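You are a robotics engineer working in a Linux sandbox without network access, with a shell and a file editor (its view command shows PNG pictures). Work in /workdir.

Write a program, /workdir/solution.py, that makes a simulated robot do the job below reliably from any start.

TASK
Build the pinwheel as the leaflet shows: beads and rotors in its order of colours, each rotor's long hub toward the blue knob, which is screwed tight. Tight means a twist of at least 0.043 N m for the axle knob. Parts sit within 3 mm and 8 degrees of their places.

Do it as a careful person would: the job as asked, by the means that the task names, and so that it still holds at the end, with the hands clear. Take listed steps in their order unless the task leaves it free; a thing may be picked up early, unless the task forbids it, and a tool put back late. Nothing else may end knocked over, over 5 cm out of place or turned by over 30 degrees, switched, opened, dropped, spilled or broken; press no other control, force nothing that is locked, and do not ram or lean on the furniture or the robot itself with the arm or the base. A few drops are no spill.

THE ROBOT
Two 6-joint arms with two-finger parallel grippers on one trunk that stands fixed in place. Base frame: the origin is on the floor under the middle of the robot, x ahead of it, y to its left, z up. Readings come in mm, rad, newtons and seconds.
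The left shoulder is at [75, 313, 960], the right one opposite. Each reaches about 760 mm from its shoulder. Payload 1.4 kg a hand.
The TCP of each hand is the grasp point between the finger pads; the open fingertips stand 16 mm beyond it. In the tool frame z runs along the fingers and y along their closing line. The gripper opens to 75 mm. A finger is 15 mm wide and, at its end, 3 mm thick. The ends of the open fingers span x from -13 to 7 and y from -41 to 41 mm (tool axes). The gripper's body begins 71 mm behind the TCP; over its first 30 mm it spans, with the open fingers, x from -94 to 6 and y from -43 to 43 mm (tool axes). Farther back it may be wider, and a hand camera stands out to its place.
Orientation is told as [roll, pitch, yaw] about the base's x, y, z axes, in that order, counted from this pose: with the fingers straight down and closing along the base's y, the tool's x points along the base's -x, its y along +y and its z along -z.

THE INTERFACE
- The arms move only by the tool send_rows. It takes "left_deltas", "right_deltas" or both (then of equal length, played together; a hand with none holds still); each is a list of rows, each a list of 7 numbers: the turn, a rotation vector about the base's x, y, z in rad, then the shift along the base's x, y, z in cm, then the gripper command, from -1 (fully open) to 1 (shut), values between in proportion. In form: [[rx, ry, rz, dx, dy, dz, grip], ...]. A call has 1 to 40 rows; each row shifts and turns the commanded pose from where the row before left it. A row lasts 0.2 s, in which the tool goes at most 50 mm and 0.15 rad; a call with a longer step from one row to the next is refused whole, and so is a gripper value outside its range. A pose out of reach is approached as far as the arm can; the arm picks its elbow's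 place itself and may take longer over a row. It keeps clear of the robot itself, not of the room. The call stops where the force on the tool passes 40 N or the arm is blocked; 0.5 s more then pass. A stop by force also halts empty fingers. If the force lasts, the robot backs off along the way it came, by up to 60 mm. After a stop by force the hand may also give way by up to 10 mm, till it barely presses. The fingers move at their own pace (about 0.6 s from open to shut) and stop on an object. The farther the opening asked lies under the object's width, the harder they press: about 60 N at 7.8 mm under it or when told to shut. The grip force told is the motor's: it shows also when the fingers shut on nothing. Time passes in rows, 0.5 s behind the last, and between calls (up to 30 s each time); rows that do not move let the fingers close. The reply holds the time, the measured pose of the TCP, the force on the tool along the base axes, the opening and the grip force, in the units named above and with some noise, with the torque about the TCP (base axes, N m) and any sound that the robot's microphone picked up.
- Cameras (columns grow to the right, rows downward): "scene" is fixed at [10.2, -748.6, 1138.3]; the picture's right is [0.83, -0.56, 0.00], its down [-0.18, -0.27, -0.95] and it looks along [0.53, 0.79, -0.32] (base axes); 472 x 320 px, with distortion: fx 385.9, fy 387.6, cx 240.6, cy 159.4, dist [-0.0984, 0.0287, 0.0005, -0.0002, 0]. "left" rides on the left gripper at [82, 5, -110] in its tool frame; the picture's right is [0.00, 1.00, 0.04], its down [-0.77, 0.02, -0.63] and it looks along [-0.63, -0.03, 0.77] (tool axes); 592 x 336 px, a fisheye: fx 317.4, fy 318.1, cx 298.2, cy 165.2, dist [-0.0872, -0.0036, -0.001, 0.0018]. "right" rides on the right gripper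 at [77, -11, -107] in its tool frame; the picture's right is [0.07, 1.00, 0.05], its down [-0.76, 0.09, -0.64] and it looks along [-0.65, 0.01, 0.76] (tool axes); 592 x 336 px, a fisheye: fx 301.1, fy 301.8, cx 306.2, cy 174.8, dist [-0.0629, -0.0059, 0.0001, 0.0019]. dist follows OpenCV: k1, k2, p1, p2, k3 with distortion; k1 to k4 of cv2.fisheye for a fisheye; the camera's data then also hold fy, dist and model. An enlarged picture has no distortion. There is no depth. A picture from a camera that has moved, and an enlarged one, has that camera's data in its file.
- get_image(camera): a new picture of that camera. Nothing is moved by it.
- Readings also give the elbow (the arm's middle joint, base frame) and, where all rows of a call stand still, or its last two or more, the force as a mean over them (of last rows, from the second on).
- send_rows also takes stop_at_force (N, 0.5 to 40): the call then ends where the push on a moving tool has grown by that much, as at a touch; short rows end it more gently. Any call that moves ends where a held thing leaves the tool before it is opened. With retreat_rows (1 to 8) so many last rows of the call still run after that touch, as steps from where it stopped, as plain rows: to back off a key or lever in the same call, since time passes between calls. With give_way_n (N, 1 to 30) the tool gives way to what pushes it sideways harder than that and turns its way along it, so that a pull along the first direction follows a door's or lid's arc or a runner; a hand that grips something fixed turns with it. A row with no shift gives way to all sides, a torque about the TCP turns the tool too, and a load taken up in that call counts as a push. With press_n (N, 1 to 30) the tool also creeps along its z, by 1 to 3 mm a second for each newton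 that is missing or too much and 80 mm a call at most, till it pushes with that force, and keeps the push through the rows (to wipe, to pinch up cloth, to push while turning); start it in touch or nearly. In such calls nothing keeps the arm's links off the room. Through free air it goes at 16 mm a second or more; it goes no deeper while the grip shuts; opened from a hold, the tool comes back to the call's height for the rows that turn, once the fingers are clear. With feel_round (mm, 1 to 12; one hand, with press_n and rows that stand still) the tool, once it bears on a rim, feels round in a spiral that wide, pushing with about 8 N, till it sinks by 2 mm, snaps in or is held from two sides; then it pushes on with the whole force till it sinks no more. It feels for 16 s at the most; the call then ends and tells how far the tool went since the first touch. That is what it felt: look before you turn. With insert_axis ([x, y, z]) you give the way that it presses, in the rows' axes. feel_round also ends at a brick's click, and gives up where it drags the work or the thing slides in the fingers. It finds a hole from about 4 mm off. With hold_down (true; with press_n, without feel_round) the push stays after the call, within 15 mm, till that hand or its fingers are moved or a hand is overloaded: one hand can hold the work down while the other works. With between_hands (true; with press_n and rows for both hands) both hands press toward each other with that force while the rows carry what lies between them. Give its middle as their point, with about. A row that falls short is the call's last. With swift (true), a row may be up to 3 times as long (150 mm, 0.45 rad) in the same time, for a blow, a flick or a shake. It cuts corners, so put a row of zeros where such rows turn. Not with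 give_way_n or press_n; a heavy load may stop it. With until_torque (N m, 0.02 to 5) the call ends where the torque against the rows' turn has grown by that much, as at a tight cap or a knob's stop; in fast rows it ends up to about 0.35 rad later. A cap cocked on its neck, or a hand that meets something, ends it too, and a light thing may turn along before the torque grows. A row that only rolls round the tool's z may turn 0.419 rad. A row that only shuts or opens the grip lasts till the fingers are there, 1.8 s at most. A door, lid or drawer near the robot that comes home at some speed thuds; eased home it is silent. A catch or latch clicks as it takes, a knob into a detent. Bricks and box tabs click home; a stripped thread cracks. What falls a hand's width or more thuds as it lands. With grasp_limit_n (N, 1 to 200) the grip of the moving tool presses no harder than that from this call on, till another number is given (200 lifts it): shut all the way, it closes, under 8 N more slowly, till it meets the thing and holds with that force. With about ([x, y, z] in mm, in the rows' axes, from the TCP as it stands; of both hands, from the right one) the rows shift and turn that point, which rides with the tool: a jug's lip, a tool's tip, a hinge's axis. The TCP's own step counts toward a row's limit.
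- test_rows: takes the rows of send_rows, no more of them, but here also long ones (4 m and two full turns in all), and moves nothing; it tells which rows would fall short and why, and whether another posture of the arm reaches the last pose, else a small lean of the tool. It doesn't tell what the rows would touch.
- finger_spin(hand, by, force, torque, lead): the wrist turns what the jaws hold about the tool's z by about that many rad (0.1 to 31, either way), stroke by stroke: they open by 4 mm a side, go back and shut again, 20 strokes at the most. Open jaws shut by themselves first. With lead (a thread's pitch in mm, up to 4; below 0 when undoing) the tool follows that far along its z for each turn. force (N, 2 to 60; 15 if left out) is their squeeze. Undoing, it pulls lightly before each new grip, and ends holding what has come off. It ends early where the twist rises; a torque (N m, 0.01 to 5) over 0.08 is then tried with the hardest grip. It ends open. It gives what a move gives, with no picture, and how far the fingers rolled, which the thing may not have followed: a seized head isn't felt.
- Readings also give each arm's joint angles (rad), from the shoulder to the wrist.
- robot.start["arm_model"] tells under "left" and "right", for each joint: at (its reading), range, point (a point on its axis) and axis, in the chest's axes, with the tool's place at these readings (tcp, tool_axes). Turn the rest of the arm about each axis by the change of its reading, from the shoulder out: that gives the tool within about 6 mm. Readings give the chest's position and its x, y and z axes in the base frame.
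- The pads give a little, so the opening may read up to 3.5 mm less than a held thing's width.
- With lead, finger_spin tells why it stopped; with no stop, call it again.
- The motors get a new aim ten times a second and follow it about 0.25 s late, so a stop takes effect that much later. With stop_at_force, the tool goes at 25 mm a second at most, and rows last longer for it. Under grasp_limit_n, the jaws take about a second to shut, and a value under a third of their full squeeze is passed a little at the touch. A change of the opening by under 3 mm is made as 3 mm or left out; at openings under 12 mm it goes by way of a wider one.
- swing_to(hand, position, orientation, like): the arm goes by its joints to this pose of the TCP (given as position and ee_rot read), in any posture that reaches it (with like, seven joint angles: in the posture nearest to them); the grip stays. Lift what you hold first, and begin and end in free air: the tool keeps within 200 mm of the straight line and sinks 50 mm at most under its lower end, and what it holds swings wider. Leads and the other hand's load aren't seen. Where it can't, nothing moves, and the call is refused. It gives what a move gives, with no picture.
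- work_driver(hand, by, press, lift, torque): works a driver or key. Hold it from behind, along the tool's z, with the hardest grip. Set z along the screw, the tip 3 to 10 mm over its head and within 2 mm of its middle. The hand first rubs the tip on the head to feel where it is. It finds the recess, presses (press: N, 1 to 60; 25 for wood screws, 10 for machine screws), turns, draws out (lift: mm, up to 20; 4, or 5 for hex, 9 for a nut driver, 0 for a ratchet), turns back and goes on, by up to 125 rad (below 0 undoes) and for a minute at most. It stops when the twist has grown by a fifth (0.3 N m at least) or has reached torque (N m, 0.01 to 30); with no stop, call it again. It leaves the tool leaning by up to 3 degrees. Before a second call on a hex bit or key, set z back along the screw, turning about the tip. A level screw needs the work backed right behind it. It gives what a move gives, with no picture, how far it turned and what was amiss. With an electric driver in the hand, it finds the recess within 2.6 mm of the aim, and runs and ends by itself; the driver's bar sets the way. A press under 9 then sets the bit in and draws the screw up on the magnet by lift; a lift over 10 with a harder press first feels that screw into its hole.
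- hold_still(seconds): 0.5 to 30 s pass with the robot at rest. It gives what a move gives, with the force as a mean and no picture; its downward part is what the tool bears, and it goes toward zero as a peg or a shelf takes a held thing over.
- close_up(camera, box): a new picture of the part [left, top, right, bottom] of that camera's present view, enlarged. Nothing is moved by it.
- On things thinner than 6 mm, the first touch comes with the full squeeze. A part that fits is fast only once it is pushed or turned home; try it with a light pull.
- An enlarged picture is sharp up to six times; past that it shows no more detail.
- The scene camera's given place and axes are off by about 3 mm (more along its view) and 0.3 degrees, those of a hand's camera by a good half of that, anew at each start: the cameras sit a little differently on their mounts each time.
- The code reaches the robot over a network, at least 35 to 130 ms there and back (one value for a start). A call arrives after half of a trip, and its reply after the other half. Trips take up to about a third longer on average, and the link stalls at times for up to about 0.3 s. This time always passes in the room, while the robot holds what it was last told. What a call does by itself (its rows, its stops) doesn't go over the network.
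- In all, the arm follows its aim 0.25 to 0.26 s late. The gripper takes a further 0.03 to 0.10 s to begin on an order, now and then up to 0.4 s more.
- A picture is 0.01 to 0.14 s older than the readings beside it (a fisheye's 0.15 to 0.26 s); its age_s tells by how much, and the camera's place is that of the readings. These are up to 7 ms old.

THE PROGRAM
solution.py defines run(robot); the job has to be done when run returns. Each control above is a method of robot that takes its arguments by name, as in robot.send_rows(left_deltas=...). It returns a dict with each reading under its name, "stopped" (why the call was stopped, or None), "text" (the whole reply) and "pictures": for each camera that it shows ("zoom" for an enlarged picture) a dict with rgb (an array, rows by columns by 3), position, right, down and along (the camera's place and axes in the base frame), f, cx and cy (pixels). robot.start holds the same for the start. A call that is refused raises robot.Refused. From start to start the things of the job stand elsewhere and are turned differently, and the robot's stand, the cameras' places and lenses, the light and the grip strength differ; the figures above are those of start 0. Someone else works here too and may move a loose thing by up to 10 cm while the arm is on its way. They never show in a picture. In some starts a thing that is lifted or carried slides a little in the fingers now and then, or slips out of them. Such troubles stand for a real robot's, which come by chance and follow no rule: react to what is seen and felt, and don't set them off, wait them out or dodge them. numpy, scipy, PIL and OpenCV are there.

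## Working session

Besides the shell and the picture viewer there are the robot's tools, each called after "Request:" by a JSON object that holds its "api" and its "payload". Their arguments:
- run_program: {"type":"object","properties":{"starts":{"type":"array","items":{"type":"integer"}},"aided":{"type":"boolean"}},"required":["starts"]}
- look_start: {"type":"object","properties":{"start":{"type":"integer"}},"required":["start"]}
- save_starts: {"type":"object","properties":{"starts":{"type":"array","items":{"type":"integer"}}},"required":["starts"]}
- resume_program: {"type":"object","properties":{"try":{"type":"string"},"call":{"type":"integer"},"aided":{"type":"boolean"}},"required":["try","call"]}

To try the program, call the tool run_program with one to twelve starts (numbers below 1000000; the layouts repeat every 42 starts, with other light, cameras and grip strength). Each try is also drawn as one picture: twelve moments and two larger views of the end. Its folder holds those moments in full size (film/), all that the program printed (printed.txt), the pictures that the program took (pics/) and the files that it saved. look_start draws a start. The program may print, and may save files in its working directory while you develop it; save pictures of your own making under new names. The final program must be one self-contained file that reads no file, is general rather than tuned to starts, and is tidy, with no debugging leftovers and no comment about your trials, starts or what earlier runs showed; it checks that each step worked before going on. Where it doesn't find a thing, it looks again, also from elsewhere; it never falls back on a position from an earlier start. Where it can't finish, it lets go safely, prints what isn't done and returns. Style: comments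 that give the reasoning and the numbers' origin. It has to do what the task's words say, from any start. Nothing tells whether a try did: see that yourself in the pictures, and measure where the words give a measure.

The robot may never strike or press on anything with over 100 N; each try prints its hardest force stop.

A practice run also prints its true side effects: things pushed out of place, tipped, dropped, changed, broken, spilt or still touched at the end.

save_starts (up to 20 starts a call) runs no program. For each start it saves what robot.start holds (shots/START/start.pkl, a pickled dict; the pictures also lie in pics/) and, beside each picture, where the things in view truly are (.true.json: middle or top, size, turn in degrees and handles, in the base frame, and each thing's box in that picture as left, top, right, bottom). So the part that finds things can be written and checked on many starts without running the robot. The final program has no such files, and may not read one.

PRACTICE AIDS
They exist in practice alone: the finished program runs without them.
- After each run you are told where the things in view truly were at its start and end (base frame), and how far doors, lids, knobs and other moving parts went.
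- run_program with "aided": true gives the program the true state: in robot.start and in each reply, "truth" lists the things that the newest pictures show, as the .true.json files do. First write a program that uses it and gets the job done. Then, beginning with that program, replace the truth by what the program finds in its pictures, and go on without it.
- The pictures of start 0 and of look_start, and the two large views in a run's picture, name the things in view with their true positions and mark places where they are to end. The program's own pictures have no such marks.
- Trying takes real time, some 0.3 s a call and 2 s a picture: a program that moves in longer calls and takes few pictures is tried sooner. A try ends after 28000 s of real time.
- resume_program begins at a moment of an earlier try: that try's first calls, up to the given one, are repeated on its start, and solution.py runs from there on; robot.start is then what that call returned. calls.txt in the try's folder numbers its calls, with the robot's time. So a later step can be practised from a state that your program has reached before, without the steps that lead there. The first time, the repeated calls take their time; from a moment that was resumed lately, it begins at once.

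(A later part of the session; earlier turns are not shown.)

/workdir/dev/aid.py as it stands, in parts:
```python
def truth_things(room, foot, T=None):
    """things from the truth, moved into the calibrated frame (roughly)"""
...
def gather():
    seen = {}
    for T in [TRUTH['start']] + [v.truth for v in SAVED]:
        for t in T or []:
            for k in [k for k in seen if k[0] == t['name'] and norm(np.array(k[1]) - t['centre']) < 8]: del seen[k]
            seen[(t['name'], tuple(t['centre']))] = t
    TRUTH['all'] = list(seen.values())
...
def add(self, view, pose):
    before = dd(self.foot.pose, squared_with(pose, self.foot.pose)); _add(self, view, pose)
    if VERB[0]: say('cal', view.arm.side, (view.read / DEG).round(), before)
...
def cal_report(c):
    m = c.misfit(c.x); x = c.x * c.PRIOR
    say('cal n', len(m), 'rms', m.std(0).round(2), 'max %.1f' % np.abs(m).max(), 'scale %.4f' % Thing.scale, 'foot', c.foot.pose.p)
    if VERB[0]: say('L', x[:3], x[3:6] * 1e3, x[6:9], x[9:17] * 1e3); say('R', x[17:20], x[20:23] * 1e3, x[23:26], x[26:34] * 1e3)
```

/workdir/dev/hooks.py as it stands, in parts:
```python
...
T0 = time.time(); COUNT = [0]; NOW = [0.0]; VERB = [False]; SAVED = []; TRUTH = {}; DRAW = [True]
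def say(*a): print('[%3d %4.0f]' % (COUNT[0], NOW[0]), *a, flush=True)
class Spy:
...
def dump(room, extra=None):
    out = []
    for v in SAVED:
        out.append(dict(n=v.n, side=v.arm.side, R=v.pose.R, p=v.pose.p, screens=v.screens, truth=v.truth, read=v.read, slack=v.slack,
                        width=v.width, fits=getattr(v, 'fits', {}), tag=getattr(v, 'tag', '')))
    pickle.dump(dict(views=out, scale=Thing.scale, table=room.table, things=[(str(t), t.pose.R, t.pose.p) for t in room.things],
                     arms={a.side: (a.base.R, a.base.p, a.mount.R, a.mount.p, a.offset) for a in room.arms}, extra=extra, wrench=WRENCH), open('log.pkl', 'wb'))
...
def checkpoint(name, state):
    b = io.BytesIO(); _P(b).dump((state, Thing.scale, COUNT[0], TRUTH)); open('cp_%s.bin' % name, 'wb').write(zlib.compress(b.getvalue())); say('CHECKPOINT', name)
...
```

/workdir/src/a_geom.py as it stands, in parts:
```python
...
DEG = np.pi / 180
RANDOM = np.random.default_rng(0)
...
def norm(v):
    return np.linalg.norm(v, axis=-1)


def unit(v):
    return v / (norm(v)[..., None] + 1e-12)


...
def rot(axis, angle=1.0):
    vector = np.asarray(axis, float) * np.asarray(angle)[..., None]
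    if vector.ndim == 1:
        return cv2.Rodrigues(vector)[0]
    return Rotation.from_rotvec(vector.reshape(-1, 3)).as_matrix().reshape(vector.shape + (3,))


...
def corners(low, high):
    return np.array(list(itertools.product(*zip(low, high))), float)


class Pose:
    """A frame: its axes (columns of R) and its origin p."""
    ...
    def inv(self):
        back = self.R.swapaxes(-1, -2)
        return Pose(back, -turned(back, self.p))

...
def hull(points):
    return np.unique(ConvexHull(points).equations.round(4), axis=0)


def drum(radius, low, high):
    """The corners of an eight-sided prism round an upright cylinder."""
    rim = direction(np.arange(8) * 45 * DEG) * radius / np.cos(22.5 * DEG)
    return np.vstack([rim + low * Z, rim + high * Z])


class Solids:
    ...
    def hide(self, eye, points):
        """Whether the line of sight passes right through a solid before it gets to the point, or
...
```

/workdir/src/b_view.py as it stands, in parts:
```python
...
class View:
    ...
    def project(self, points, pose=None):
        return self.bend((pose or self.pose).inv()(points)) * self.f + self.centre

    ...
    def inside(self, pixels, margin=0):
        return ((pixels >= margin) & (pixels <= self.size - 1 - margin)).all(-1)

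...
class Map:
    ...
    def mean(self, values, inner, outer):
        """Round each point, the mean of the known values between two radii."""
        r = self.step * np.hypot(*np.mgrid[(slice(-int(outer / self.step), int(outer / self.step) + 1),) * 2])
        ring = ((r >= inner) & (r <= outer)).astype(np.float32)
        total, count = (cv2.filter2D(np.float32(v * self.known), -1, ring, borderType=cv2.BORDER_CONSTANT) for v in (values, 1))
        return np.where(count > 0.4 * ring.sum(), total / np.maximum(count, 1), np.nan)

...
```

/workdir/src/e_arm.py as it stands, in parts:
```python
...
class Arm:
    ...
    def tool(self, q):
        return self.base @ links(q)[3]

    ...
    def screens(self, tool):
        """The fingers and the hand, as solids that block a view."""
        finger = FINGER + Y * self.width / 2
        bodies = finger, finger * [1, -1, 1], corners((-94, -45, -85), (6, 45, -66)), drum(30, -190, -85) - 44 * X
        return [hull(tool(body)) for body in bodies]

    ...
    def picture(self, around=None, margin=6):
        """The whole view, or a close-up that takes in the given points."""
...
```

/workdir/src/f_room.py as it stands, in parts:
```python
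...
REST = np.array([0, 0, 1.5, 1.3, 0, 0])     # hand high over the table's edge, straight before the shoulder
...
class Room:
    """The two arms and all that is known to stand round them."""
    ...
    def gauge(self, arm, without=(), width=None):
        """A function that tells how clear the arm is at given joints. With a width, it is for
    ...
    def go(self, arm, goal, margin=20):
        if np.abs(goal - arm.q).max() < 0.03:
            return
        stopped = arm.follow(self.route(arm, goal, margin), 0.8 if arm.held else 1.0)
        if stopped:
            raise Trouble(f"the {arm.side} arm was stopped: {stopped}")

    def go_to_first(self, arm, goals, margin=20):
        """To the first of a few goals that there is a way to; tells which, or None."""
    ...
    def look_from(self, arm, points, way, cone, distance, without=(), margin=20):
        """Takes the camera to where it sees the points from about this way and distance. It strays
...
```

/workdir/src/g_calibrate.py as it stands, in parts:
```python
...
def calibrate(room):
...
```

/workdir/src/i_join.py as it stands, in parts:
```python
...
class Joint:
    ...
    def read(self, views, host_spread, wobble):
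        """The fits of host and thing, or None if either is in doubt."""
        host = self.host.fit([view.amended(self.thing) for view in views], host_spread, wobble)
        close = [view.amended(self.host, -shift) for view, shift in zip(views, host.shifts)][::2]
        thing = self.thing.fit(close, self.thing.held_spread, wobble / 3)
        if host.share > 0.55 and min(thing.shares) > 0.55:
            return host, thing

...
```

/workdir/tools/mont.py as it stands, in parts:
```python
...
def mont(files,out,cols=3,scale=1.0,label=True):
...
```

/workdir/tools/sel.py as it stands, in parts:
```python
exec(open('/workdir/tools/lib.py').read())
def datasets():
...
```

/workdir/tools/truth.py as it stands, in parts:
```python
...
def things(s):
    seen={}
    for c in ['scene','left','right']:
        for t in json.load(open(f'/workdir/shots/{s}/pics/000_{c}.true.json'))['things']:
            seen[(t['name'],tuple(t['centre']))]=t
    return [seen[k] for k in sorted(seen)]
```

```bash
cd /workdir && cat dev/hooks.py dev/aid.py dev/e2.py dev/e5.py dev/e6.py dev/e7.py dev/e8.py tools/lib.py tools/build.py tools/ed.py
```

```text
# ================= dev hooks (not in the final program)
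import pickle, time, traceback
np.set_printoptions(precision=1, suppress=True, linewidth=220)
T0 = time.time(); COUNT = [0]; NOW = [0.0]; VERB = [False]; SAVED = []; TRUTH = {}; DRAW = [True]
def say(*a): print('[%3d %4.0f]' % (COUNT[0], NOW[0]), *a, flush=True)
class Spy:
    def __init__(s, r): s.r = r; s.start = r.start; s.Refused = r.Refused; s.note(r.start)
    def note(s, r):
        NOW[0] = r.get('time_s', NOW[0]); s.last = r
        if 'truth' in r: TRUTH['now'] = r['truth']; TRUTH.setdefault('start', r['truth'])
    def __getattr__(s, n):
        def f(**k):
            r = getattr(s.r, n)(**k); COUNT[0] += 1; s.note(r)
            if r.get('stopped'): say('STOPPED', r['stopped'])
            for l in r['text'].split('\n'):
                if l and n == 'send_rows' and not l.startswith(('time_s', 'left_', 'right_', 'chest', 'left joints', 'right joints', 'stopped in')): say('TEXT', l)
            return r
        return f
def overlay(view, fit=None, i=0, txt=''):
    im = view.rgb.astype(np.float32); im = np.clip(im * np.clip(230 / np.percentile(im, 98), 1, 2.5), 0, 255).astype(np.uint8).copy()
    for fit in (fit if isinstance(fit, list) else [fit] if fit else []):
        p = fit.probes[i]; on = fit.on_edge[i] if hasattr(fit, 'on_edge') else np.zeros(len(p.u), bool)
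        for u, o in zip(p.u, on):
            cv2.polylines(im, [np.rint(u[1:4] * 16).astype(np.int32)], False, (0, 255, 255) if o else (255, 0, 255), 1, cv2.LINE_AA, 4)
        txt += ' %.2f' % fit.shares[i]
    cv2.putText(im, txt, (4, 22), 0, 0.75, (255, 255, 255), 5); cv2.putText(im, txt, (4, 22), 0, 0.75, (200, 0, 0), 2)
    return im
def show(name, im): cv2.imwrite(name + '.jpg', im[..., ::-1], [cv2.IMWRITE_JPEG_QUALITY, 90])
_picture = Arm.picture
def picture(self, *a, **k):
    v = _picture(self, *a, **k); v.n = COUNT[0]; v.truth = TRUTH.get('now'); v.width = self.width; v.fits = {}; SAVED.append(v); return v
Arm.picture = picture
_fit = Thing.fit
def fit_(self, views, *a, **k):
    f = _fit(self, views, *a, **k)
    if VERB[0]: say('    fit', self, [v.n for v in views], f.x[:3], f.x[3:6] / DEG, (np.array(f.shares) * 100).round().astype(int))
    if DRAW[0]:
        for i, v in enumerate(views):
            show('f%04d_%s' % (v.n, type(self).__name__), overlay(v, f, i, '%d %s' % (v.n, self)))
            v.__dict__.setdefault('fits', {})[str(self)] = (f.pose.R, f.pose.p, f.share)
    return f
Thing.fit = fit_
def dump(room, extra=None):
    out = []
    for v in SAVED:
        out.append(dict(n=v.n, side=v.arm.side, R=v.pose.R, p=v.pose.p, screens=v.screens, truth=v.truth, read=v.read, slack=v.slack,
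                        width=v.width, fits=getattr(v, 'fits', {}), tag=getattr(v, 'tag', '')))
    pickle.dump(dict(views=out, scale=Thing.scale, table=room.table, things=[(str(t), t.pose.R, t.pose.p) for t in room.things],
                     arms={a.side: (a.base.R, a.base.p, a.mount.R, a.mount.p, a.offset) for a in room.arms}, extra=extra, wrench=WRENCH), open('log.pkl', 'wb'))
def pp(pose): return '%s z%s' % (pose.p, (pose.z * 100).round())
def dd(a, b): d = a.step_to(b); return '%s %s' % (d[:3], d[3:] / DEG)

import io, base64, zlib
class _P(pickle.Pickler):
    def persistent_id(s, o):
        if isinstance(o, type) and globals().get(o.__name__) is o and o.__module__ == Pose.__module__: return o.__name__
        if isinstance(o, Spy): return 'robot'
        if isinstance(o, np.ndarray) and o.size > 100000: return 'big'
def checkpoint(name, state):
    b = io.BytesIO(); _P(b).dump((state, Thing.scale, COUNT[0], TRUTH)); open('cp_%s.bin' % name, 'wb').write(zlib.compress(b.getvalue())); say('CHECKPOINT', name)
def restore(robot, blob):
    class U(pickle.Unpickler):
        def persistent_load(s, n): return robot if n == 'robot' else None if n == 'big' else globals()[n]
    state, Thing.scale, COUNT[0], t = U(io.BytesIO(zlib.decompress(blob))).load(); TRUTH.update(t); return state
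BLOB = None
WRENCH = []
_send = Arm.send
def send(self, aims, **o):
    r = _send(self, aims, **o); l = self.robot.last
    WRENCH.append((COUNT[0], self.side, bool(r), self.aim.copy(), self.read.copy(), np.r_[l[self.side + '_wrist_force'], l[self.side + '_moment']])); return r
Arm.send = send
def torques(read, w):
    P = links(read + 1e-4 * np.eye(7, 6, -1))[3]; J = P[0].step_to(P[1:]) / 1e-4 * [1e-3, 1e-3, 1e-3, 1, 1, 1]; return J @ w
def truth_things(room, foot, T=None):
    """things from the truth, moved into the calibrated frame (roughly)"""
    T = T or TRUTH['all']; f = [t for t in T if t['name'] == 'pinwheel foot'][0]
    F = Pose(rot(Z, f['yaw'] * DEG), [*f['centre'][:2], f['foot_top_z'][1]])
    M = foot.pose @ squared_with(F, foot.pose).inv(); out = []
    for t in T:
        P = M @ Pose(rot(Z, t['yaw'] * DEG), [*t['centre'][:2], t['foot_top_z'][0]]); n = t['name']; o = None
        if n == 'large bead': o = Bead(P)
        if n == 'axle spacer': o = Spacer(P)
        if n == 'axle knob': o = Knob(P)
        if n == 'pinwheel rotor':
            s = t['size'][0]; o = Rotor(P, 'green' if s < 90 else 'white' if s < 120 else 'orange'); o.span = s / 2
        if n == 'square stick':
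            P = M @ Pose(rot(Z, t['yaw'] * DEG) @ rot(X, t['tilt'] * DEG), t['centre']); o = Stick(P.shifted(-P.z * Stick.height * Thing.scale / 2))
        if n == 'axle block':
            P = P @ Pose(rot(Z, -np.pi / 2)); o = Block(P.shifted(-P.x * 51.3 * Thing.scale))
        if 'tray' in n: o = Tray(P, t['size'][0] / 2, t['size'][2])
        if 'leaflet' in n: o = Box(P); o.size = t['size']; o.name = n
        if o: out.append(o)
    return out
class Box(Thing):
    def bodies(self):
        a, b, h = self.size
        if 'tray' in self.name:
            return [corners((-a/2, -b/2, 0), (a/2, b/2, 5)) / self.scale] + [corners((a/2 - 7, -a/2, 0), (a/2, a/2, h)) @ rot(Z, k * np.pi / 2) / self.scale for k in range(4)]
        return [np.array([(x, y, z) for x in (-210, 210) for y, z in ((-97, 0), (97, 0), (30, 265), (45, 265))]) / self.scale]
def gather():
    seen = {}
    for T in [TRUTH['start']] + [v.truth for v in SAVED]:
        for t in T or []:
            for k in [k for k in seen if k[0] == t['name'] and norm(np.array(k[1]) - t['centre']) < 8]: del seen[k]
            seen[(t['name'], tuple(t['centre']))] = t
    TRUTH['all'] = list(seen.values())
_add = Calibration.add
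def add(self, view, pose):
    before = dd(self.foot.pose, squared_with(pose, self.foot.pose)); _add(self, view, pose)
    if VERB[0]: say('cal', view.arm.side, (view.read / DEG).round(), before)
Calibration.add = add
def cal_report(c):
    m = c.misfit(c.x); x = c.x * c.PRIOR
    say('cal n', len(m), 'rms', m.std(0).round(2), 'max %.1f' % np.abs(m).max(), 'scale %.4f' % Thing.scale, 'foot', c.foot.pose.p)
    if VERB[0]: say('L', x[:3], x[3:6] * 1e3, x[6:9], x[9:17] * 1e3); say('R', x[17:20], x[20:23] * 1e3, x[23:26], x[26:34] * 1e3)
def setup(robot):
    robot = Spy(robot)
    if BLOB:
        room = restore(robot, BLOB); return robot, room, of(room, Foot)[0]
    room = Room(robot); DRAW[0] = False
    c = calibrate(room); cal_report(c); DRAW[0] = True
    for arm, s in ((room.left, 1), (room.right, -1)): room.picture(arm)
    gather(); room.things += truth_things(room, c.foot)
    room.unknown = [hull(corners((150, -2000, 0), (2000, 2000, room.table + 30)))]
    checkpoint('cal', room)
    return robot, room, c.foot
def of(room, k): return [t for t in room.things if isinstance(t, k)]
def observe(room, arm, target, points, views, spread=(1.5, 1.5, 1.5, .02, .02, .02)):
    other = room.other(arm); thing = arm.held
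    v = room.picture(other, points, [thing, target]); base = v.screens
    v.screens = base + thing.solids()
    f = target.fit([v], [1.5, 1.5, 1.5, .004, .004, .004]); v.pose = target.pose @ f.pose.inv() @ v.pose
    v.screens = base + target.solids(); views.append(v)
    g = thing.fit(views, np.array(spread) * [1, 1, 1, 1, 1, thing.square])
    show('o%04d' % v.n, overlay(v, [f, g], -1, '%d' % v.n))
    say('  obs tgt', dd(target.pose, f.pose), round(f.share, 2), 'held', dd(thing.pose, g.pose), np.round(g.shares, 2) * 100)
    return g
def run(robot):
    room = None
    try:
        robot, room, foot = setup(robot); stick = of(room, Stick)[0]
        mouth = foot.pose; places = [mouth.shifted(25 * Z), mouth.shifted(-22 * Z)]
        ways = ways_to_take(room, stick, places); say([(round(w[0], 1), w[1].side, w[2].p, w[2].z) for w in ways[:3]])
        _, arm, grip, pose = ways[0]; other = room.other(arm)
        pick(room, arm, stick, grip, pose); g0 = arm.grasp; check_grasp(room, arm); say('picked', arm.width, dd(g0, arm.grasp))
        cost = strain(room, arm, stick, arm.grasp.inv()[None], spins(stick), places)[0]; say(cost); goal = mouth @ spins(stick)[cost.argmin()]
        T = lambda h: goal.shifted(h * goal.z) @ arm.grasp.inv()
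        room.go(arm, arm.joints(T(25))); arm.slide(T(7)); arm.settle(T(7), arm.grasp.p); say('over', (arm.q / DEG).round(), dd(goal, stick.pose))
        g0 = arm.grasp; check_grasp(room, arm); say('grasp', dd(g0, arm.grasp))
        pts = mouth(corners((-10, -10, 0.5), (10, 10, 35))); views = []; back = heading(other.stand.p - mouth.p)
        for az in (-45, 45):
            room.look_from(other, pts, direction(back + az * DEG, 30 * DEG), 0.2, 190, [stick, foot])
            g = observe(room, arm, foot, mouth(corners((-45, -45, 0), (45, 45, 50))), views)
        arm.grasp = arm.pose.inv() @ g.pose
        arm.settle(T(3), arm.grasp.p, 0.6); say('settled', dd(goal, stick.pose))
        def rep(tag):
            say(tag, dd(goal, stick.pose), 'F', arm.force, 'defl', (arm.aim - arm.read) * 1000)
            g = observe(room, arm, foot, mouth(corners((-45, -45, 0), (45, 45, 50))), [])
        rep('at')
        arm.nudge(arm.grasp.p, goal.p - 7 * Z, free=False); rep('down')
        if stick.pose.p[2] > goal.p[2] - 3:
            t = np.arange(1, 41); path = goal.p - 7 * Z + direction(t * 0.8) * (3 * np.minimum(t / 36, (40 - t) / 4))[:, None]
            arm.follow(arm.joints(T(0).shifted(path - goal.p)), 0.04, False); rep('wiggled')
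        if stick.pose.p[2] < goal.p[2] - 2:
            for F in (2, 4, 6, 9, 12, 15, 18):
                arm.lean(T(stick.pose.p[2] - goal.p[2]), arm.pose.inv()(goal.p), -F * Z); say('lean', F, dd(goal, stick.pose), 'F', arm.force)
            for F in (8, 0, -3, 0):
                arm.lean(T(stick.pose.p[2] - goal.p[2]), arm.pose.inv()(goal.p), -F * Z); say('lean', F, dd(goal, stick.pose), 'F', arm.force)
            let_go(arm)
    except Exception: traceback.print_exc()
    if room: dump(room)
def tr(*names): return [(t['name'][-5:], t['centre'], t['yaw'], t['tilt']) for t in TRUTH['now'] if any(n in t['name'] for n in names) and t['centre'][2] > 0]
def offer(room, arm, host, places, lo, hi, frame):
    thing, mouth = arm.held, host.mouth()
    cost = strain(room, arm, thing, arm.grasp.inv()[None], spins(thing), places)[0]; goal = Pose(places[0].R, mouth.p) @ spins(thing)[cost.argmin()]
    T = lambda h: goal.shifted(h * goal.z) @ arm.grasp.inv()
    room.go(arm, arm.joints(T(25))); arm.slide(T(8)); arm.settle(T(8), arm.grasp.p); say('over', (arm.q / DEG).round(), dd(goal, thing.pose))
    for _ in range(3):
        watch(room, arm, host, mouth, lo, hi, frame)
        arm.settle(T(2.5), arm.grasp.p, 0.6); say('at', dd(goal, thing.pose))
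        arm.nudge(arm.grasp.p, goal.p - 4.5 * goal.z, free=False); say('in', dd(goal, thing.pose))
        g = glance(room, arm, thing, host, frame)
        if (goal.inv() @ g.pose).p[2] < -1.2: return goal, T
        arm.nudge(arm.grasp.p, goal.p + 8 * goal.z, free=False)
    raise Trouble('no entry')
def press(arm, goal, T, depth, most=14):
    F, was, stalls = 2, 0, 0
    while F <= most:
        at = max((goal.inv() @ arm.held.pose).p[2] - 1, -depth)
        if arm.lean(T(at), arm.grasp.p, -F * goal.z): break
        now = (goal.inv() @ arm.held.pose).p[2]; say('press', F, dd(goal, arm.held.pose), arm.force)
        if now > was - 1.5:
            F += 1; stalls += now < 2 - depth
        if stalls > 1: break
        was = now
    arm.lean(T(max(now, -depth)), arm.grasp.p, 0 * Z); say('relaxed', dd(goal, arm.held.pose), arm.force)
def take(room, thing, places):
    ways = ways_to_take(room, thing, places)
    c, arm, grip, pose = ways[0]; say(thing, round(c, 1), arm.side, grip.p, grip.z)
    room.go(room.other(arm), REST)
    pick(room, arm, thing, grip, pose); say('width', arm.width, round(width_of(thing), 1))
    return arm
def run(robot):
    room = None
    try:
        robot, room, foot = setup(robot); stick = of(room, Stick)[0]; block = of(room, Block)[0]
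        mouth = foot.pose; places = [mouth.shifted(25 * Z), mouth.shifted(-22 * Z)]
        arm = take(room, stick, places)
        goal, T = offer(room, arm, foot, places, .25, .8, mouth(corners((-45, -45, 0), (45, 45, 50))))
        press(arm, goal, T, 24 * Thing.scale); let_go(arm); stick.pose = goal.shifted(-23.7 * Thing.scale * Z)
        room.picture(room.other(arm)); say(tr('foot', 'square'))
        mouth = stick.mouth(); frame = mouth(corners((-25, -25, -45), (25, 25, 45)))
        for k, bead in enumerate(of(room, Bead)):
            places = [mouth.shifted(25 * Z), mouth.shifted(-60 * Z)]
            arm = take(room, bead, places)
            goal, T = offer(room, arm, stick, places, -.1, .6, frame)
            room.go(room.other(arm), REST)
            end = foot.pose.shifted(k * Bead.height * Thing.scale * Z)
            hs = np.arange(-10, end.p[2] - goal.p[2] + 2, -3); q = arm.joints(T(0).shifted(np.outer(hs, Z)))
            ok = np.cumprod((room.gauge(arm, [bead], width_of(bead) + 11)(q) > 1) & (arm.leeway(q) > .03)).sum()
            arm.slide(T(hs[ok - 1]), .25, False); say('lowered', hs[ok - 1], hs[-1], dd(goal, bead.pose))
            arm.grip(arm.width + 11); arm.held = None; bead.pose = end; arm.slide(T(20), .5, False)
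            room.picture(arm); say(tr('foot', 'bead'))
        checkpoint('beads', room)
        best = max(range(4), key=lambda k: (mouth @ Pose(rot(Z, k * np.pi / 2))).x @ unit(room.right.stand.p - mouth.p))
        m = mouth @ Pose(rot(Z, best * np.pi / 2)); places = [m.shifted(25 * Z), m.shifted(-15 * Z)]
        arm = take(room, block, places)
        goal, T = offer(room, arm, stick, places, -.1, .6, frame)
        press(arm, goal, T, 22 * Thing.scale); let_go(arm); room.picture(room.other(arm)); say(tr('foot', 'square', 'block'))
        checkpoint('block', room)
    except Exception: traceback.print_exc()
    if room: dump(room)
def tr(*names): return [(t['name'][-5:], t['centre'], t['yaw'], t['tilt']) for t in TRUTH['now'] if any(n in t['name'] for n in names) and t['centre'][2] > 0]
_pick = pick
def pick(*a):
    r = _pick(*a); arm = r[0]; g = arm.grasp.inv(); say('picked', arm.held, arm.side, g.p, g.z, 'w', arm.width, round(arm.held.width, 1)); return r
_gl = Joint.glance
def gl(s): r = _gl(s); say('  glance', r, 'believed', s.goal.inv()(s.thing.pose.p)); return r
Joint.glance = gl
_cr = Arm.creep; J = []
def cr(s, *a):
    if len(a[1]) > 20: say('     stir')
    return _cr(s, *a)
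Arm.creep = cr
def refresh(room, thing):
    room.go(room.left, REST); room.go(room.right, REST); room.picture(room.left); room.picture(room.right)
    T = SAVED[-1].truth + SAVED[-2].truth + [t for t in TRUTH['all'] if 'foot' in t['name']]
    c = [t for t in truth_things(room, room.all(Foot)[0], T) if type(t) is type(thing) and t.colour == thing.colour and t.pose.p[2] < room.table + 20]
    thing.pose = min(c, key=lambda t: norm(t.pose.p - thing.pose.p)).pose
def run(robot):
    room = None
    try:
        robot, room, foot = setup(robot); stick = of(room, Stick)[0]; block = of(room, Block)[0]; VERB[0] = False
        R = {r.colour: r for r in of(room, Rotor)}; S = of(room, Spacer); depth = 102.4
        for thing in (S[0], R['orange'], R['white'], R['green'], S[1], room.all(Knob)[0]):
            if thing.pose.p[2] < 900:
                mouth = block.mouth(); places = along(mouth @ thing.spins(), mouth.z, [25, -min(depth, 45)])
                try: arm = fetch(room, thing, places)
                except Trouble: refresh(room, thing); arm = fetch(room, thing, places)
                joint = Joint(room, arm, block, thing.spins()[strain(room, arm, thing, arm.grasp.inv()[None], places).argmin()]); J.append(joint)
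                joint.approach()
                if isinstance(thing, Knob):
                    joint.measure(); checkpoint('knob', joint); break
                joint.thread(depth * Thing.scale); room.picture(arm); say(tr('foot', 'block'))
                checkpoint('a%d' % (depth - thing.height), room)
            depth -= thing.height
    except Exception: traceback.print_exc()
    if room: dump(room)
def tr(*names): return [(t['name'][-5:], t['centre'], t['yaw'], t['tilt']) for t in TRUTH['now'] if any(n in t['name'] for n in names) and t['centre'][2] > 0]
def run(robot):
    room = None
    try:
        robot = Spy(robot); j = restore(robot, BLOB); room, arm, knob = j.room, j.arm, j.thing
        def rep(tag): g = j.glance(); say(tag, g, 'bel', j.goal.inv()(knob.pose.p), 'M %.0f' % (1000 * np.dot(robot.last.get('right_moment', [0, 0, 0]), j.goal.z)), tr('knob'))
        def tools(angles, depth): return j.goal.shifted(-np.multiply.outer(depth, j.goal.z)) @ Pose(rot(Z, -np.asarray(angles))) @ arm.grasp.inv()
        a = np.arange(-180, 181, 10) * DEG; q = arm.joints(tools(a, 3.0)); ok = (arm.leeway(q) > .06) & (room.gauge(arm, [knob], 37)(q) > 0)
        say((a[ok] / DEG).round()); lo, hi = a[ok].min(), a[ok].max(); lo = max(lo, -1.4); hi = min(hi, 1.4)
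        def turn(a, b, d, pace=.4, **k): return arm.follow(arm.joints(tools(np.linspace(a, b, 12), d)), pace, False, **k)
        j.run_up(3); rep('in')
        j.coax(9); rep('stirred')
        turn(0, hi, 3.0); rep('turned')
        turn(hi, hi, -5.0); rep('pulled')
        checkpoint('k1', (j, lo, hi))
    except Exception: traceback.print_exc()
    if room: dump(room)
def tr(*names): return [(t['name'][-5:], t['centre']) for t in TRUTH['now'] if any(n in t['name'] for n in names) and t['centre'][2] > 0]
def run(robot):
    room = None
    try:
        robot = Spy(robot); j, lo, hi = restore(robot, BLOB); room, arm, knob = j.room, j.arm, j.thing; lo = -105 * DEG
        def tools(angles, depth): return j.goal.shifted(-np.multiply.outer(depth, j.goal.z)) @ Pose(rot(Z, -np.asarray(angles))) @ arm.grasp.inv()
        def turn(a, b, d, pace=.6, **k): return arm.follow(arm.joints(tools(np.linspace(a, b, 12), d)), pace, False, **k)
        d = 3.0; turn(hi, hi, d)
        side = unit(np.cross(Z, j.goal.z)); side *= np.sign(side @ (j.eye.stand.p - j.goal.p))
        room.look_from(j.eye, j.goal(corners((-2, -2, -8), (2, 2, -5))), side + .3 * Z, .1, 300, [knob, j.host] + room.all(Spacer), 60)
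        arm.grasp = Pose(arm.grasp.R, np.array([-3, 0, 5]) - 7 * arm.grasp.z); at = hi; stops = 0
        for k in range(24):
            arm.grip(39); arm.follow(arm.joints(tools(np.linspace(at, lo, 12), d)), 1.0); arm.grip(0, grasp_limit_n=10); w = arm.width
            st = turn(lo, hi, d, .9, until_torque=.05); at = min(hi, -heading((j.goal.inv() @ knob.pose).x)); d += (at - lo) / 6.28
            M = WRENCH[-1][-1]; gf = robot.last['right_grip_force']
            v = room.picture(j.eye, j.goal(drum(18, -35, 35))); show('k%02d' % k, overlay(v, txt=str(k)))
            say(k, 'at %.0f d %.1f T6 %.0f M %.0f' % (at / DEG, d, torques(arm.read, M)[5] * 1000, M[3:] @ j.goal.z * 1000), w, gf, j.goal.inv()(knob.pose.p), [t[1] for t in tr('knob', 'block')])
            stops += bool(st)
            if stops > 3: break
        checkpoint('k2', (j, lo, hi, at, d))
    except Exception: traceback.print_exc()
    if room: dump(room)
import sys,glob,pickle,time,os,json
sys.path.insert(0,'/workdir/tools')
for _f in sorted(glob.glob('/workdir/src/*.py')): exec(compile(open(_f).read(),_f,'exec'))
from mont import mont
from dbg import draw
np.set_printoptions(precision=2,suppress=True,linewidth=200)
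class Fake:
    def __init__(s,n): s.start=pickle.load(open(f'/workdir/shots/{n}/start.pkl','rb'))
from PIL import Image
def load(run,start=None):
    d=f'/workdir/runs/{run}'; L=pickle.load(open(d+'/log.pkl','rb')); V=[]
    R=Fake(0); R.start=L['start'] if 'start' in L else Fake(int(run.split('start')[1])).start
    room=Room(R); Thing.scale=L['scale']; room.table=L['table']
    for a in room.arms:
        x=L['arms'][a.side]; a.base=Pose(*x[:2]); a.mount=Pose(*x[2:4]); a.offset=x[4]
    F=sorted([f for f in glob.glob(d+'/pics/*.png') if '/000_' not in f],key=lambda f:int(os.path.basename(f).split('_')[0]))
    if len(F)!=len(L['views']): print('pictures',len(F),'views',len(L['views']))
    for e,f in zip(L['views'],F[-len(L['views']):]):
        f=[f]
        j=json.load(open(f[0][:-3]+'json')); j['rgb']=np.array(Image.open(f[0]).convert('RGB')); v=View(j)
        v.__dict__.update(e); v.pose=Pose(e['R'],e['p']); v.arm=getattr(room,e['side']); V.append(v)
    return room,V,L
"""build.py [dev files... | checkpoint.bin]: solution.py = src/*.py + dev files"""
import sys,glob,base64
s=''.join(open(f).read() for f in sorted(glob.glob('/workdir/src/*.py')))
for d in sys.argv[1:]:
    if d.endswith('.bin'): s+='\nBLOB = base64.b64decode(%r)\n'%base64.b64encode(open(d,'rb').read())
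    elif '=' in d: s+='\n'+d+'\n'
    else: s+='\n\n'+open(f'/workdir/dev/{d}.py').read()
compile(s,'solution.py','exec'); open('/workdir/solution.py','w').write(s); print(s.count('\n'),'lines')
def sub(f,a,b):
    f='/workdir/'+f; s=open(f).read(); assert s.count(a)==1,(f,a,s.count(a)); open(f,'w').write(s.replace(a,b))
def between(f,a,b,new):
    f='/workdir/'+f; s=open(f).read(); assert s.count(a)==1,(f,a,s.count(a)); i=s.index(a); j=s.index(b,i+1) if b else len(s); open(f,'w').write(s[:i]+new+s[j:])
```

```bash
cd /workdir && cat tools/mont.py tools/dbg.py tools/truth.py; ls runs | tr '\n' ' '; ls shots | tr '\n' ' '; cat dev/e1.py
```

```text
import sys
from PIL import Image, ImageDraw
def mont(files,out,cols=3,scale=1.0,label=True):
    ims=[Image.open(f).convert('RGB') if isinstance(f,str) else Image.fromarray(f) for f in files]
    ims=[i.resize((int(i.width*scale),int(i.height*scale)),Image.LANCZOS) for i in ims]
    w=max(i.width for i in ims);h=max(i.height for i in ims)
    rows=(len(ims)+cols-1)//cols
    M=Image.new('RGB',(w*min(cols,len(ims)),h*rows))
    for k,i in enumerate(ims):
        if label and isinstance(files[k],str):
            ImageDraw.Draw(i).text((2,2),files[k].split('/')[-1],fill=(255,0,255))
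        M.paste(i,((k%cols)*w,(k//cols)*h))
    M.save(out)
if __name__=='__main__':
    mont(sys.argv[4:],sys.argv[1],int(sys.argv[2]),float(sys.argv[3]))
import cv2, numpy as np
def draw(view,fit=None,i=0,txt='',gain=None):
    im=view.rgb.astype(np.float32); g=gain or min(2.5,230/np.percentile(im,98))
    im=np.clip(im*max(g,1),0,255).astype(np.uint8).copy()
    if fit is not None:
        p=fit.probes[i]; on=fit.on_edge[i] if hasattr(fit,'on_edge') else np.zeros(len(p.u),bool)
        for u,o in zip(p.u,on):
            cv2.polylines(im,[np.rint(u[1:4]*16).astype(np.int32)],False,(0,255,255) if o else (255,0,255),1,cv2.LINE_AA,4)
        txt+=' %.2f'%fit.shares[i]
    cv2.putText(im,txt,(4,20),0,0.7,(255,255,255),4); cv2.putText(im,txt,(4,20),0,0.7,(200,0,0),2)
    return im
import json
def things(s):
    seen={}
    for c in ['scene','left','right']:
        for t in json.load(open(f'/workdir/shots/{s}/pics/000_{c}.true.json'))['things']:
            seen[(t['name'],tuple(t['centre']))]=t
    return [seen[k] for k in sorted(seen)]
002_start1 003_start1 004_start1 005_start0 005_start5 005_start6 006_start13 007_start6 008_start0 009_start1 009_start2 009_start3 010_start1 010_start3 011_start1 011_start3 011_start6 012_start1 012_start3 013_start1 013_start3 013_start6 014_start1 015_start1 016_start1 017_start1 018_start1 019_start1 020_start1 021_start1 022_start1 023_start1 024_start1 025_start1 026_start1 027_start1 028_start1 029_start1 030_start1 031_start1 032_start1 033_start1 034_start1 035_start1 036_start1 037_start1 038_start1 0 1 10 11 12 13 14 15 16 17 18 19 2 3 4 5 6 7 8 9 def run(robot):
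    robot = Spy(robot); room = Room(robot); VERB[0] = False
    try:
        c = calibrate(room); cal_report(c); foot = c.foot
        for arm, s in ((room.left, 1), (room.right, -1)):
            for yaw in (15, -15, -45):
                room.go(arm, np.array([s * yaw * DEG, 0.35, 1.1, 1.45, 0, 0])); room.picture(arm).tag = 'survey'
            room.go(arm, REST)
        gather(); say([t for t in TRUTH['all'] if 'leaflet' in t['name']])
        things = truth_things(room, foot); room.things += things; room.unknown = []
        for t in things:
            if isinstance(t, Box): continue
            arm = room.left if t.pose.p[1] > foot.pose.p[1] else room.right
            back = heading(arm.stand.p - t.pose.p); views = []
            for az, el in ((-40, 62), (50, 35)):
                try:
                    room.look_from(arm, t.points(), direction(back + az * DEG, el * DEG), 0.25, 150, room.things)
                    views.append(room.picture(arm, t.points(), [t], 16)); views[-1].tag = str(t)
                    f = t.fit(views[-1:], [4, 4, 1, .01, .01, .03 * t.square]); say(t, dd(t.pose, f.pose), round(f.share, 2), 'dist %.0f' % norm(views[-1].pose.p - t.pose.p))
                    if isinstance(t, Block):
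                        room.picture(arm, t.tip(f.pose)(drum(8, -15, 5)), [t]).tag = 'tip'; room.picture(arm, f.pose(drum(20, 0, 30)), [t]).tag = 'cube'
                except Trouble as e: say(e)
        for arm in room.arms: room.go(arm, REST)
        L, R = room.arms
        room.go(R, R.joints(Pose(rot(Y, np.pi), (330, -60, 900)))); R.grip(20)
        for way in ((0, 1, 0), (-1, 0.3, 0), (1, 0.6, 0.3), (0, 1, -0.4)):
            try:
                P = R.pose(corners((-94, -25, -60), (7, 25, 16)))
                room.look_from(L, R.pose(corners((-10, 40, -60), (10, 41, 26))), np.array(way, float), 0.3, 170); room.picture(L, P).tag = 'hand'; SAVED[-1].fits = {'hand': (R.pose.R, R.pose.p, R.width, R.q)}
                room.picture(L).tag = 'hand'; SAVED[-1].fits = {'hand': (R.pose.R, R.pose.p, R.width, R.q)}
            except Trouble as e: say(e)
        room.picture(R, R.pose(corners((-20, -20, -10), (7, 20, 16)))).tag = 'hand'; SAVED[-1].fits = {'hand': (R.pose.R, R.pose.p, R.width, R.q)}
        for arm in room.arms: room.go(arm, REST)
    except Exception: traceback.print_exc()
    dump(room); say('real', time.time() - T0, time.process_time())
```

View /workdir/start0/pics/000_scene.png

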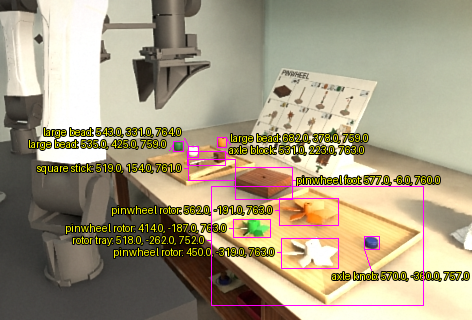

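```bash
cd /workdir && cat > /tmp/lay.py <<'E'
exec(open('/workdir/tools/lib.py').read())
from truth import things
ims=[]
names=set()
for s in range(20):
    im=np.full((250,400,3),255,np.uint8)
    P=lambda p:(int(200-p[1]/4),int(250-p[0]/4))
    for t in things(s):
        names.add(t['name'])
        c=np.array(t['centre']);a,b=t['size'][:2];n=t['name']
        if 'stick' in n and 'square' in n: a,b=12,183
        R=rot(Z,t['yaw']*DEG); pts=[P(c+R@np.array([x*a/2,y*b/2,0])) for x,y in((-1,-1),(1,-1),(1,1),(-1,1))]
        col={'large bead':(0,160,0),'axle spacer':(220,180,0),'axle knob':(0,0,255),'pinwheel rotor':(255,100,0),'pinwheel foot':(100,50,0),'axle block':(255,0,0),'square stick':(255,0,255)}.get(n,(150,150,150))
        if 'rotor'==n[-5:]: cv2.circle(im,P(c),int(a/8),col,1)
        else: cv2.polylines(im,[np.array(pts)],True,col,1)
    for y in(313,-313): cv2.circle(im,P((55,y)),10,(0,0,0),1)
    cv2.putText(im,str(s),(2,14),0,.5,(0,0,0)); cv2.rectangle(im,(0,0),(399,249),(0,0,0))
    ims.append(im)
mont(ims,'/tmp/lay.png',4); print(names)
E
python /tmp/lay.py
```

```text
{'square stick', 'axle knob', 'axle block', 'large bead', 'pinwheel rotor', 'axle spacer', 'pinwheel leaflet', 'stick parts tray', 'rotor tray', 'pinwheel foot'}
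```

View /tmp/lay.png

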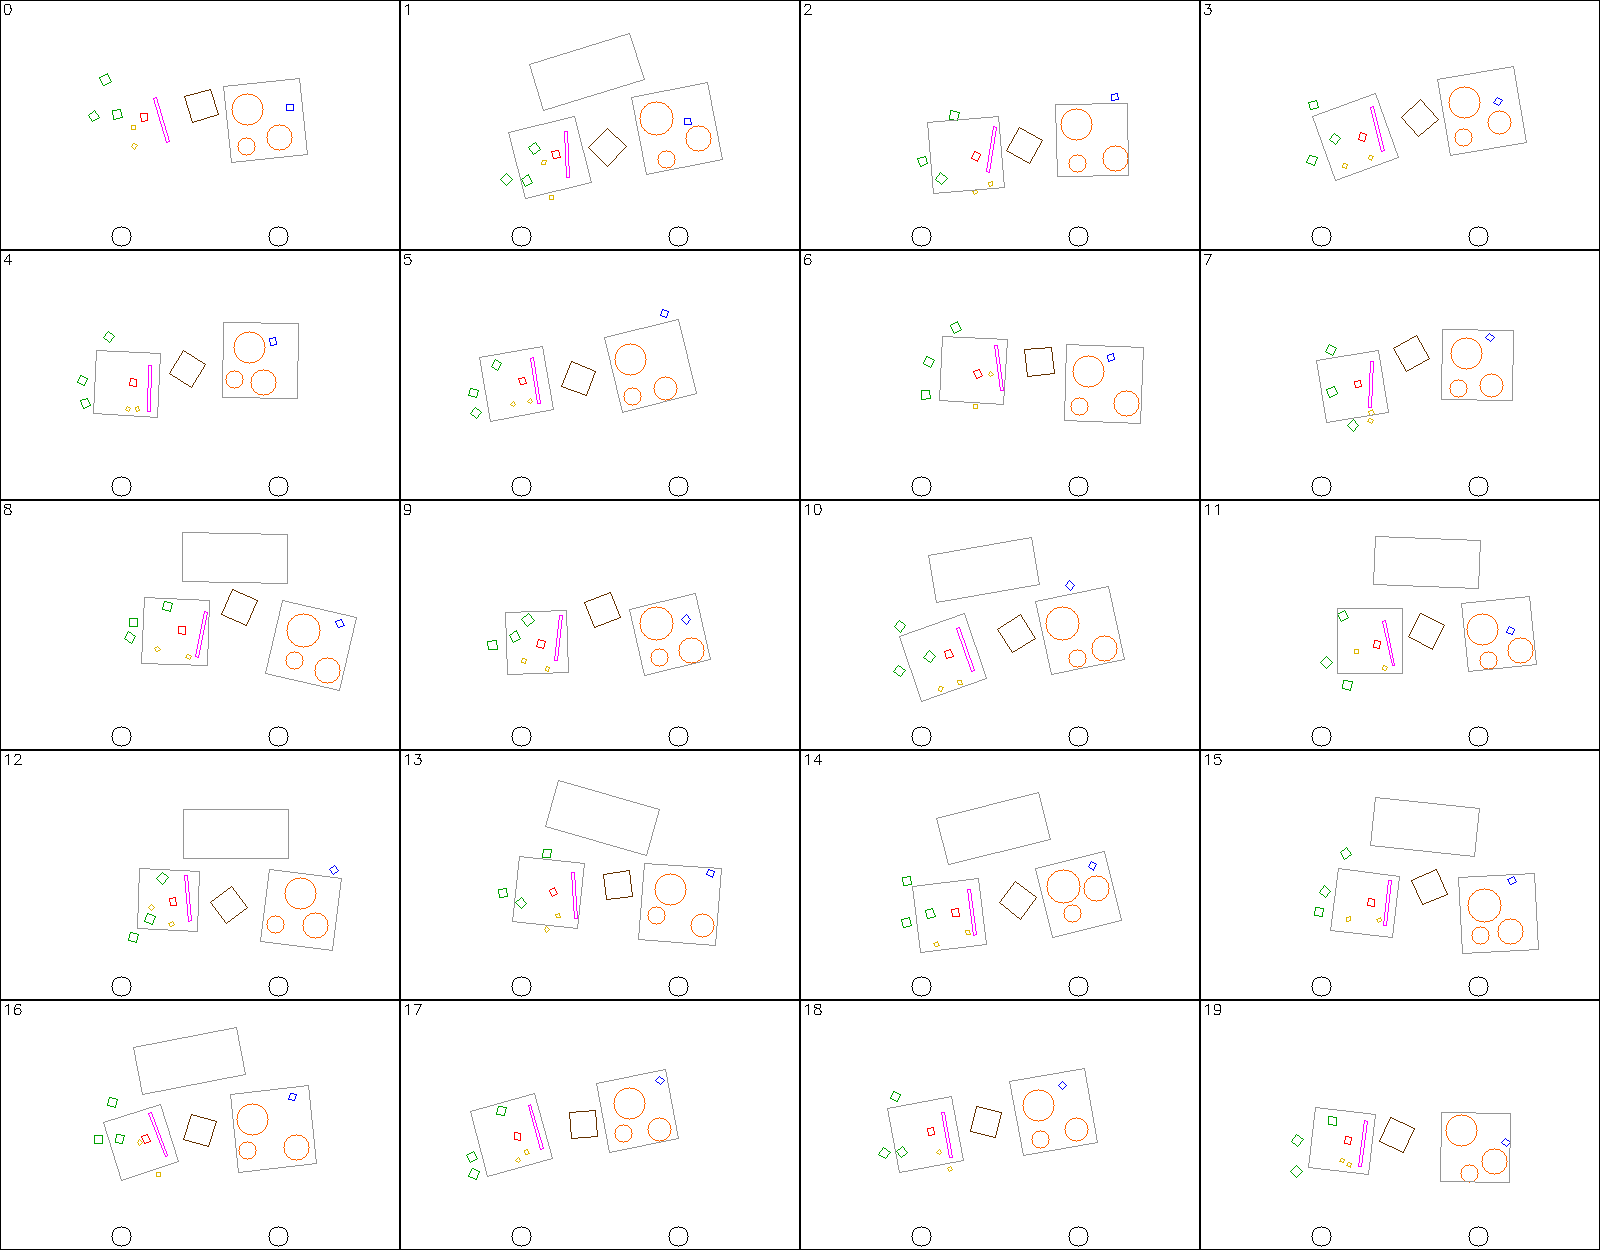

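```bash
cd /workdir && cat > src/j_survey.py <<'E'


# ---------------------------------------------------------------- finding things

def overview(room, arm, low, high):
    """Pictures that between them show that part of the table, from near and from above where the arm can."""
    points = RANDOM.uniform([*low, room.table + 10], [*high, room.table + 10], (250, 3))
    q = RANDOM.uniform([-1.3, -0.4, 0.9, 0.7, -0.6, -1.9], [1.3, 1.0, 2.0, 1.45, 0.6, 1.9], (2500, 6))
    q = q[np.abs((arm.tool(q) @ arm.mount).p[:, 2] - room.table - 340) < 70]
    q = q[room.gauge(arm)(q) > 35]
    camera = arm.tool(q) @ arm.mount
    seen = camera.inv()(points)
    shown = arm.lens.inside(arm.lens.project(seen, Pose()), 20) & (unit(seen)[..., 2] > 0.65)
    shown &= ~Solids(arm.screens(arm.mount.inv())).hide(np.zeros(3), seen)
    # A spot is shown the better the more pixels it gets; 1 is straight down from 400 mm.
    quality = shown * np.minimum(400 ** 2 * (camera.p[:, 2:] - room.table) / norm(seen) ** 3, 1)
    need, stops, views = np.ones(len(points)), [], []
    while len(stops) < 7 and (need ** 2).mean() > 0.015:
        best = (quality @ need ** 2).argmax()
        need *= 1 - 0.75 * quality[best]
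        stops.append(q[best])
        quality[best] = 0
    while stops:
        if room.go_to_first(arm, [stops.pop(int(norm(stops - arm.q).argmin()))]) is not None:
            views.append(room.picture(arm, without=room.things))
    return views
E
cat > dev/s1.py <<'E'
def run(robot):
    robot = Spy(robot); room = Room(robot); DRAW[0] = False
    try:
        c = calibrate(room); cal_report(c); foot = c.foot; x, y, _ = foot.pose.p
        checkpoint('cal', room)
        for arm, s in ((room.left, 1), (room.right, -1)):
            for v in overview(room, arm, (max(x - 300, 180), y + min(0, s * 620)), (x + 260, y + max(0, s * 620))): v.tag = 'survey'
            try:
                room.look_from(arm, foot.pose.p + corners((240, -100, 50), (260, 100, 150)), np.array([-1, 0, 0.55]), 0.2, 450, margin=30)
                room.picture(arm).tag = 'leaflet'; gather()
                l = [t for t in truth_things(room, foot) if isinstance(t, Box)][0]
                room.picture(arm, l.points()).tag = 'leaflet_all'
                for a in (-105, 105): room.picture(arm, l.pose(corners((a - 100, -20, 90), (a + 100, 0, 250)))).tag = 'leaflet_half'
            except Exception as e: say(repr(e))
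            room.go(arm, REST)
        gather(); things = truth_things(room, foot); room.things += things
        room.unknown = [hull(corners((150, -2000, 0), (2000, 2000, room.table + 30)))]
        for arm in room.arms:
            for t in things:
                if isinstance(t, (Box, Tray)) or (arm is room.left) != (t.pose.p[1] > y): continue
                try:
                    room.look_from(arm, t.points().mean(0) + drum(20, 0, 10), Z, 0.25, 200, room.things)
                    room.picture(arm, t.points(), [t], 25).tag = 'part ' + str(t)
                except Trouble as e: say(t, e)
            room.go(arm, REST)
    except Exception: traceback.print_exc()
    dump(room); say('real', time.time() - T0, time.process_time())
E
python tools/build.py hooks aid s1
```

```text
1639 lines
```

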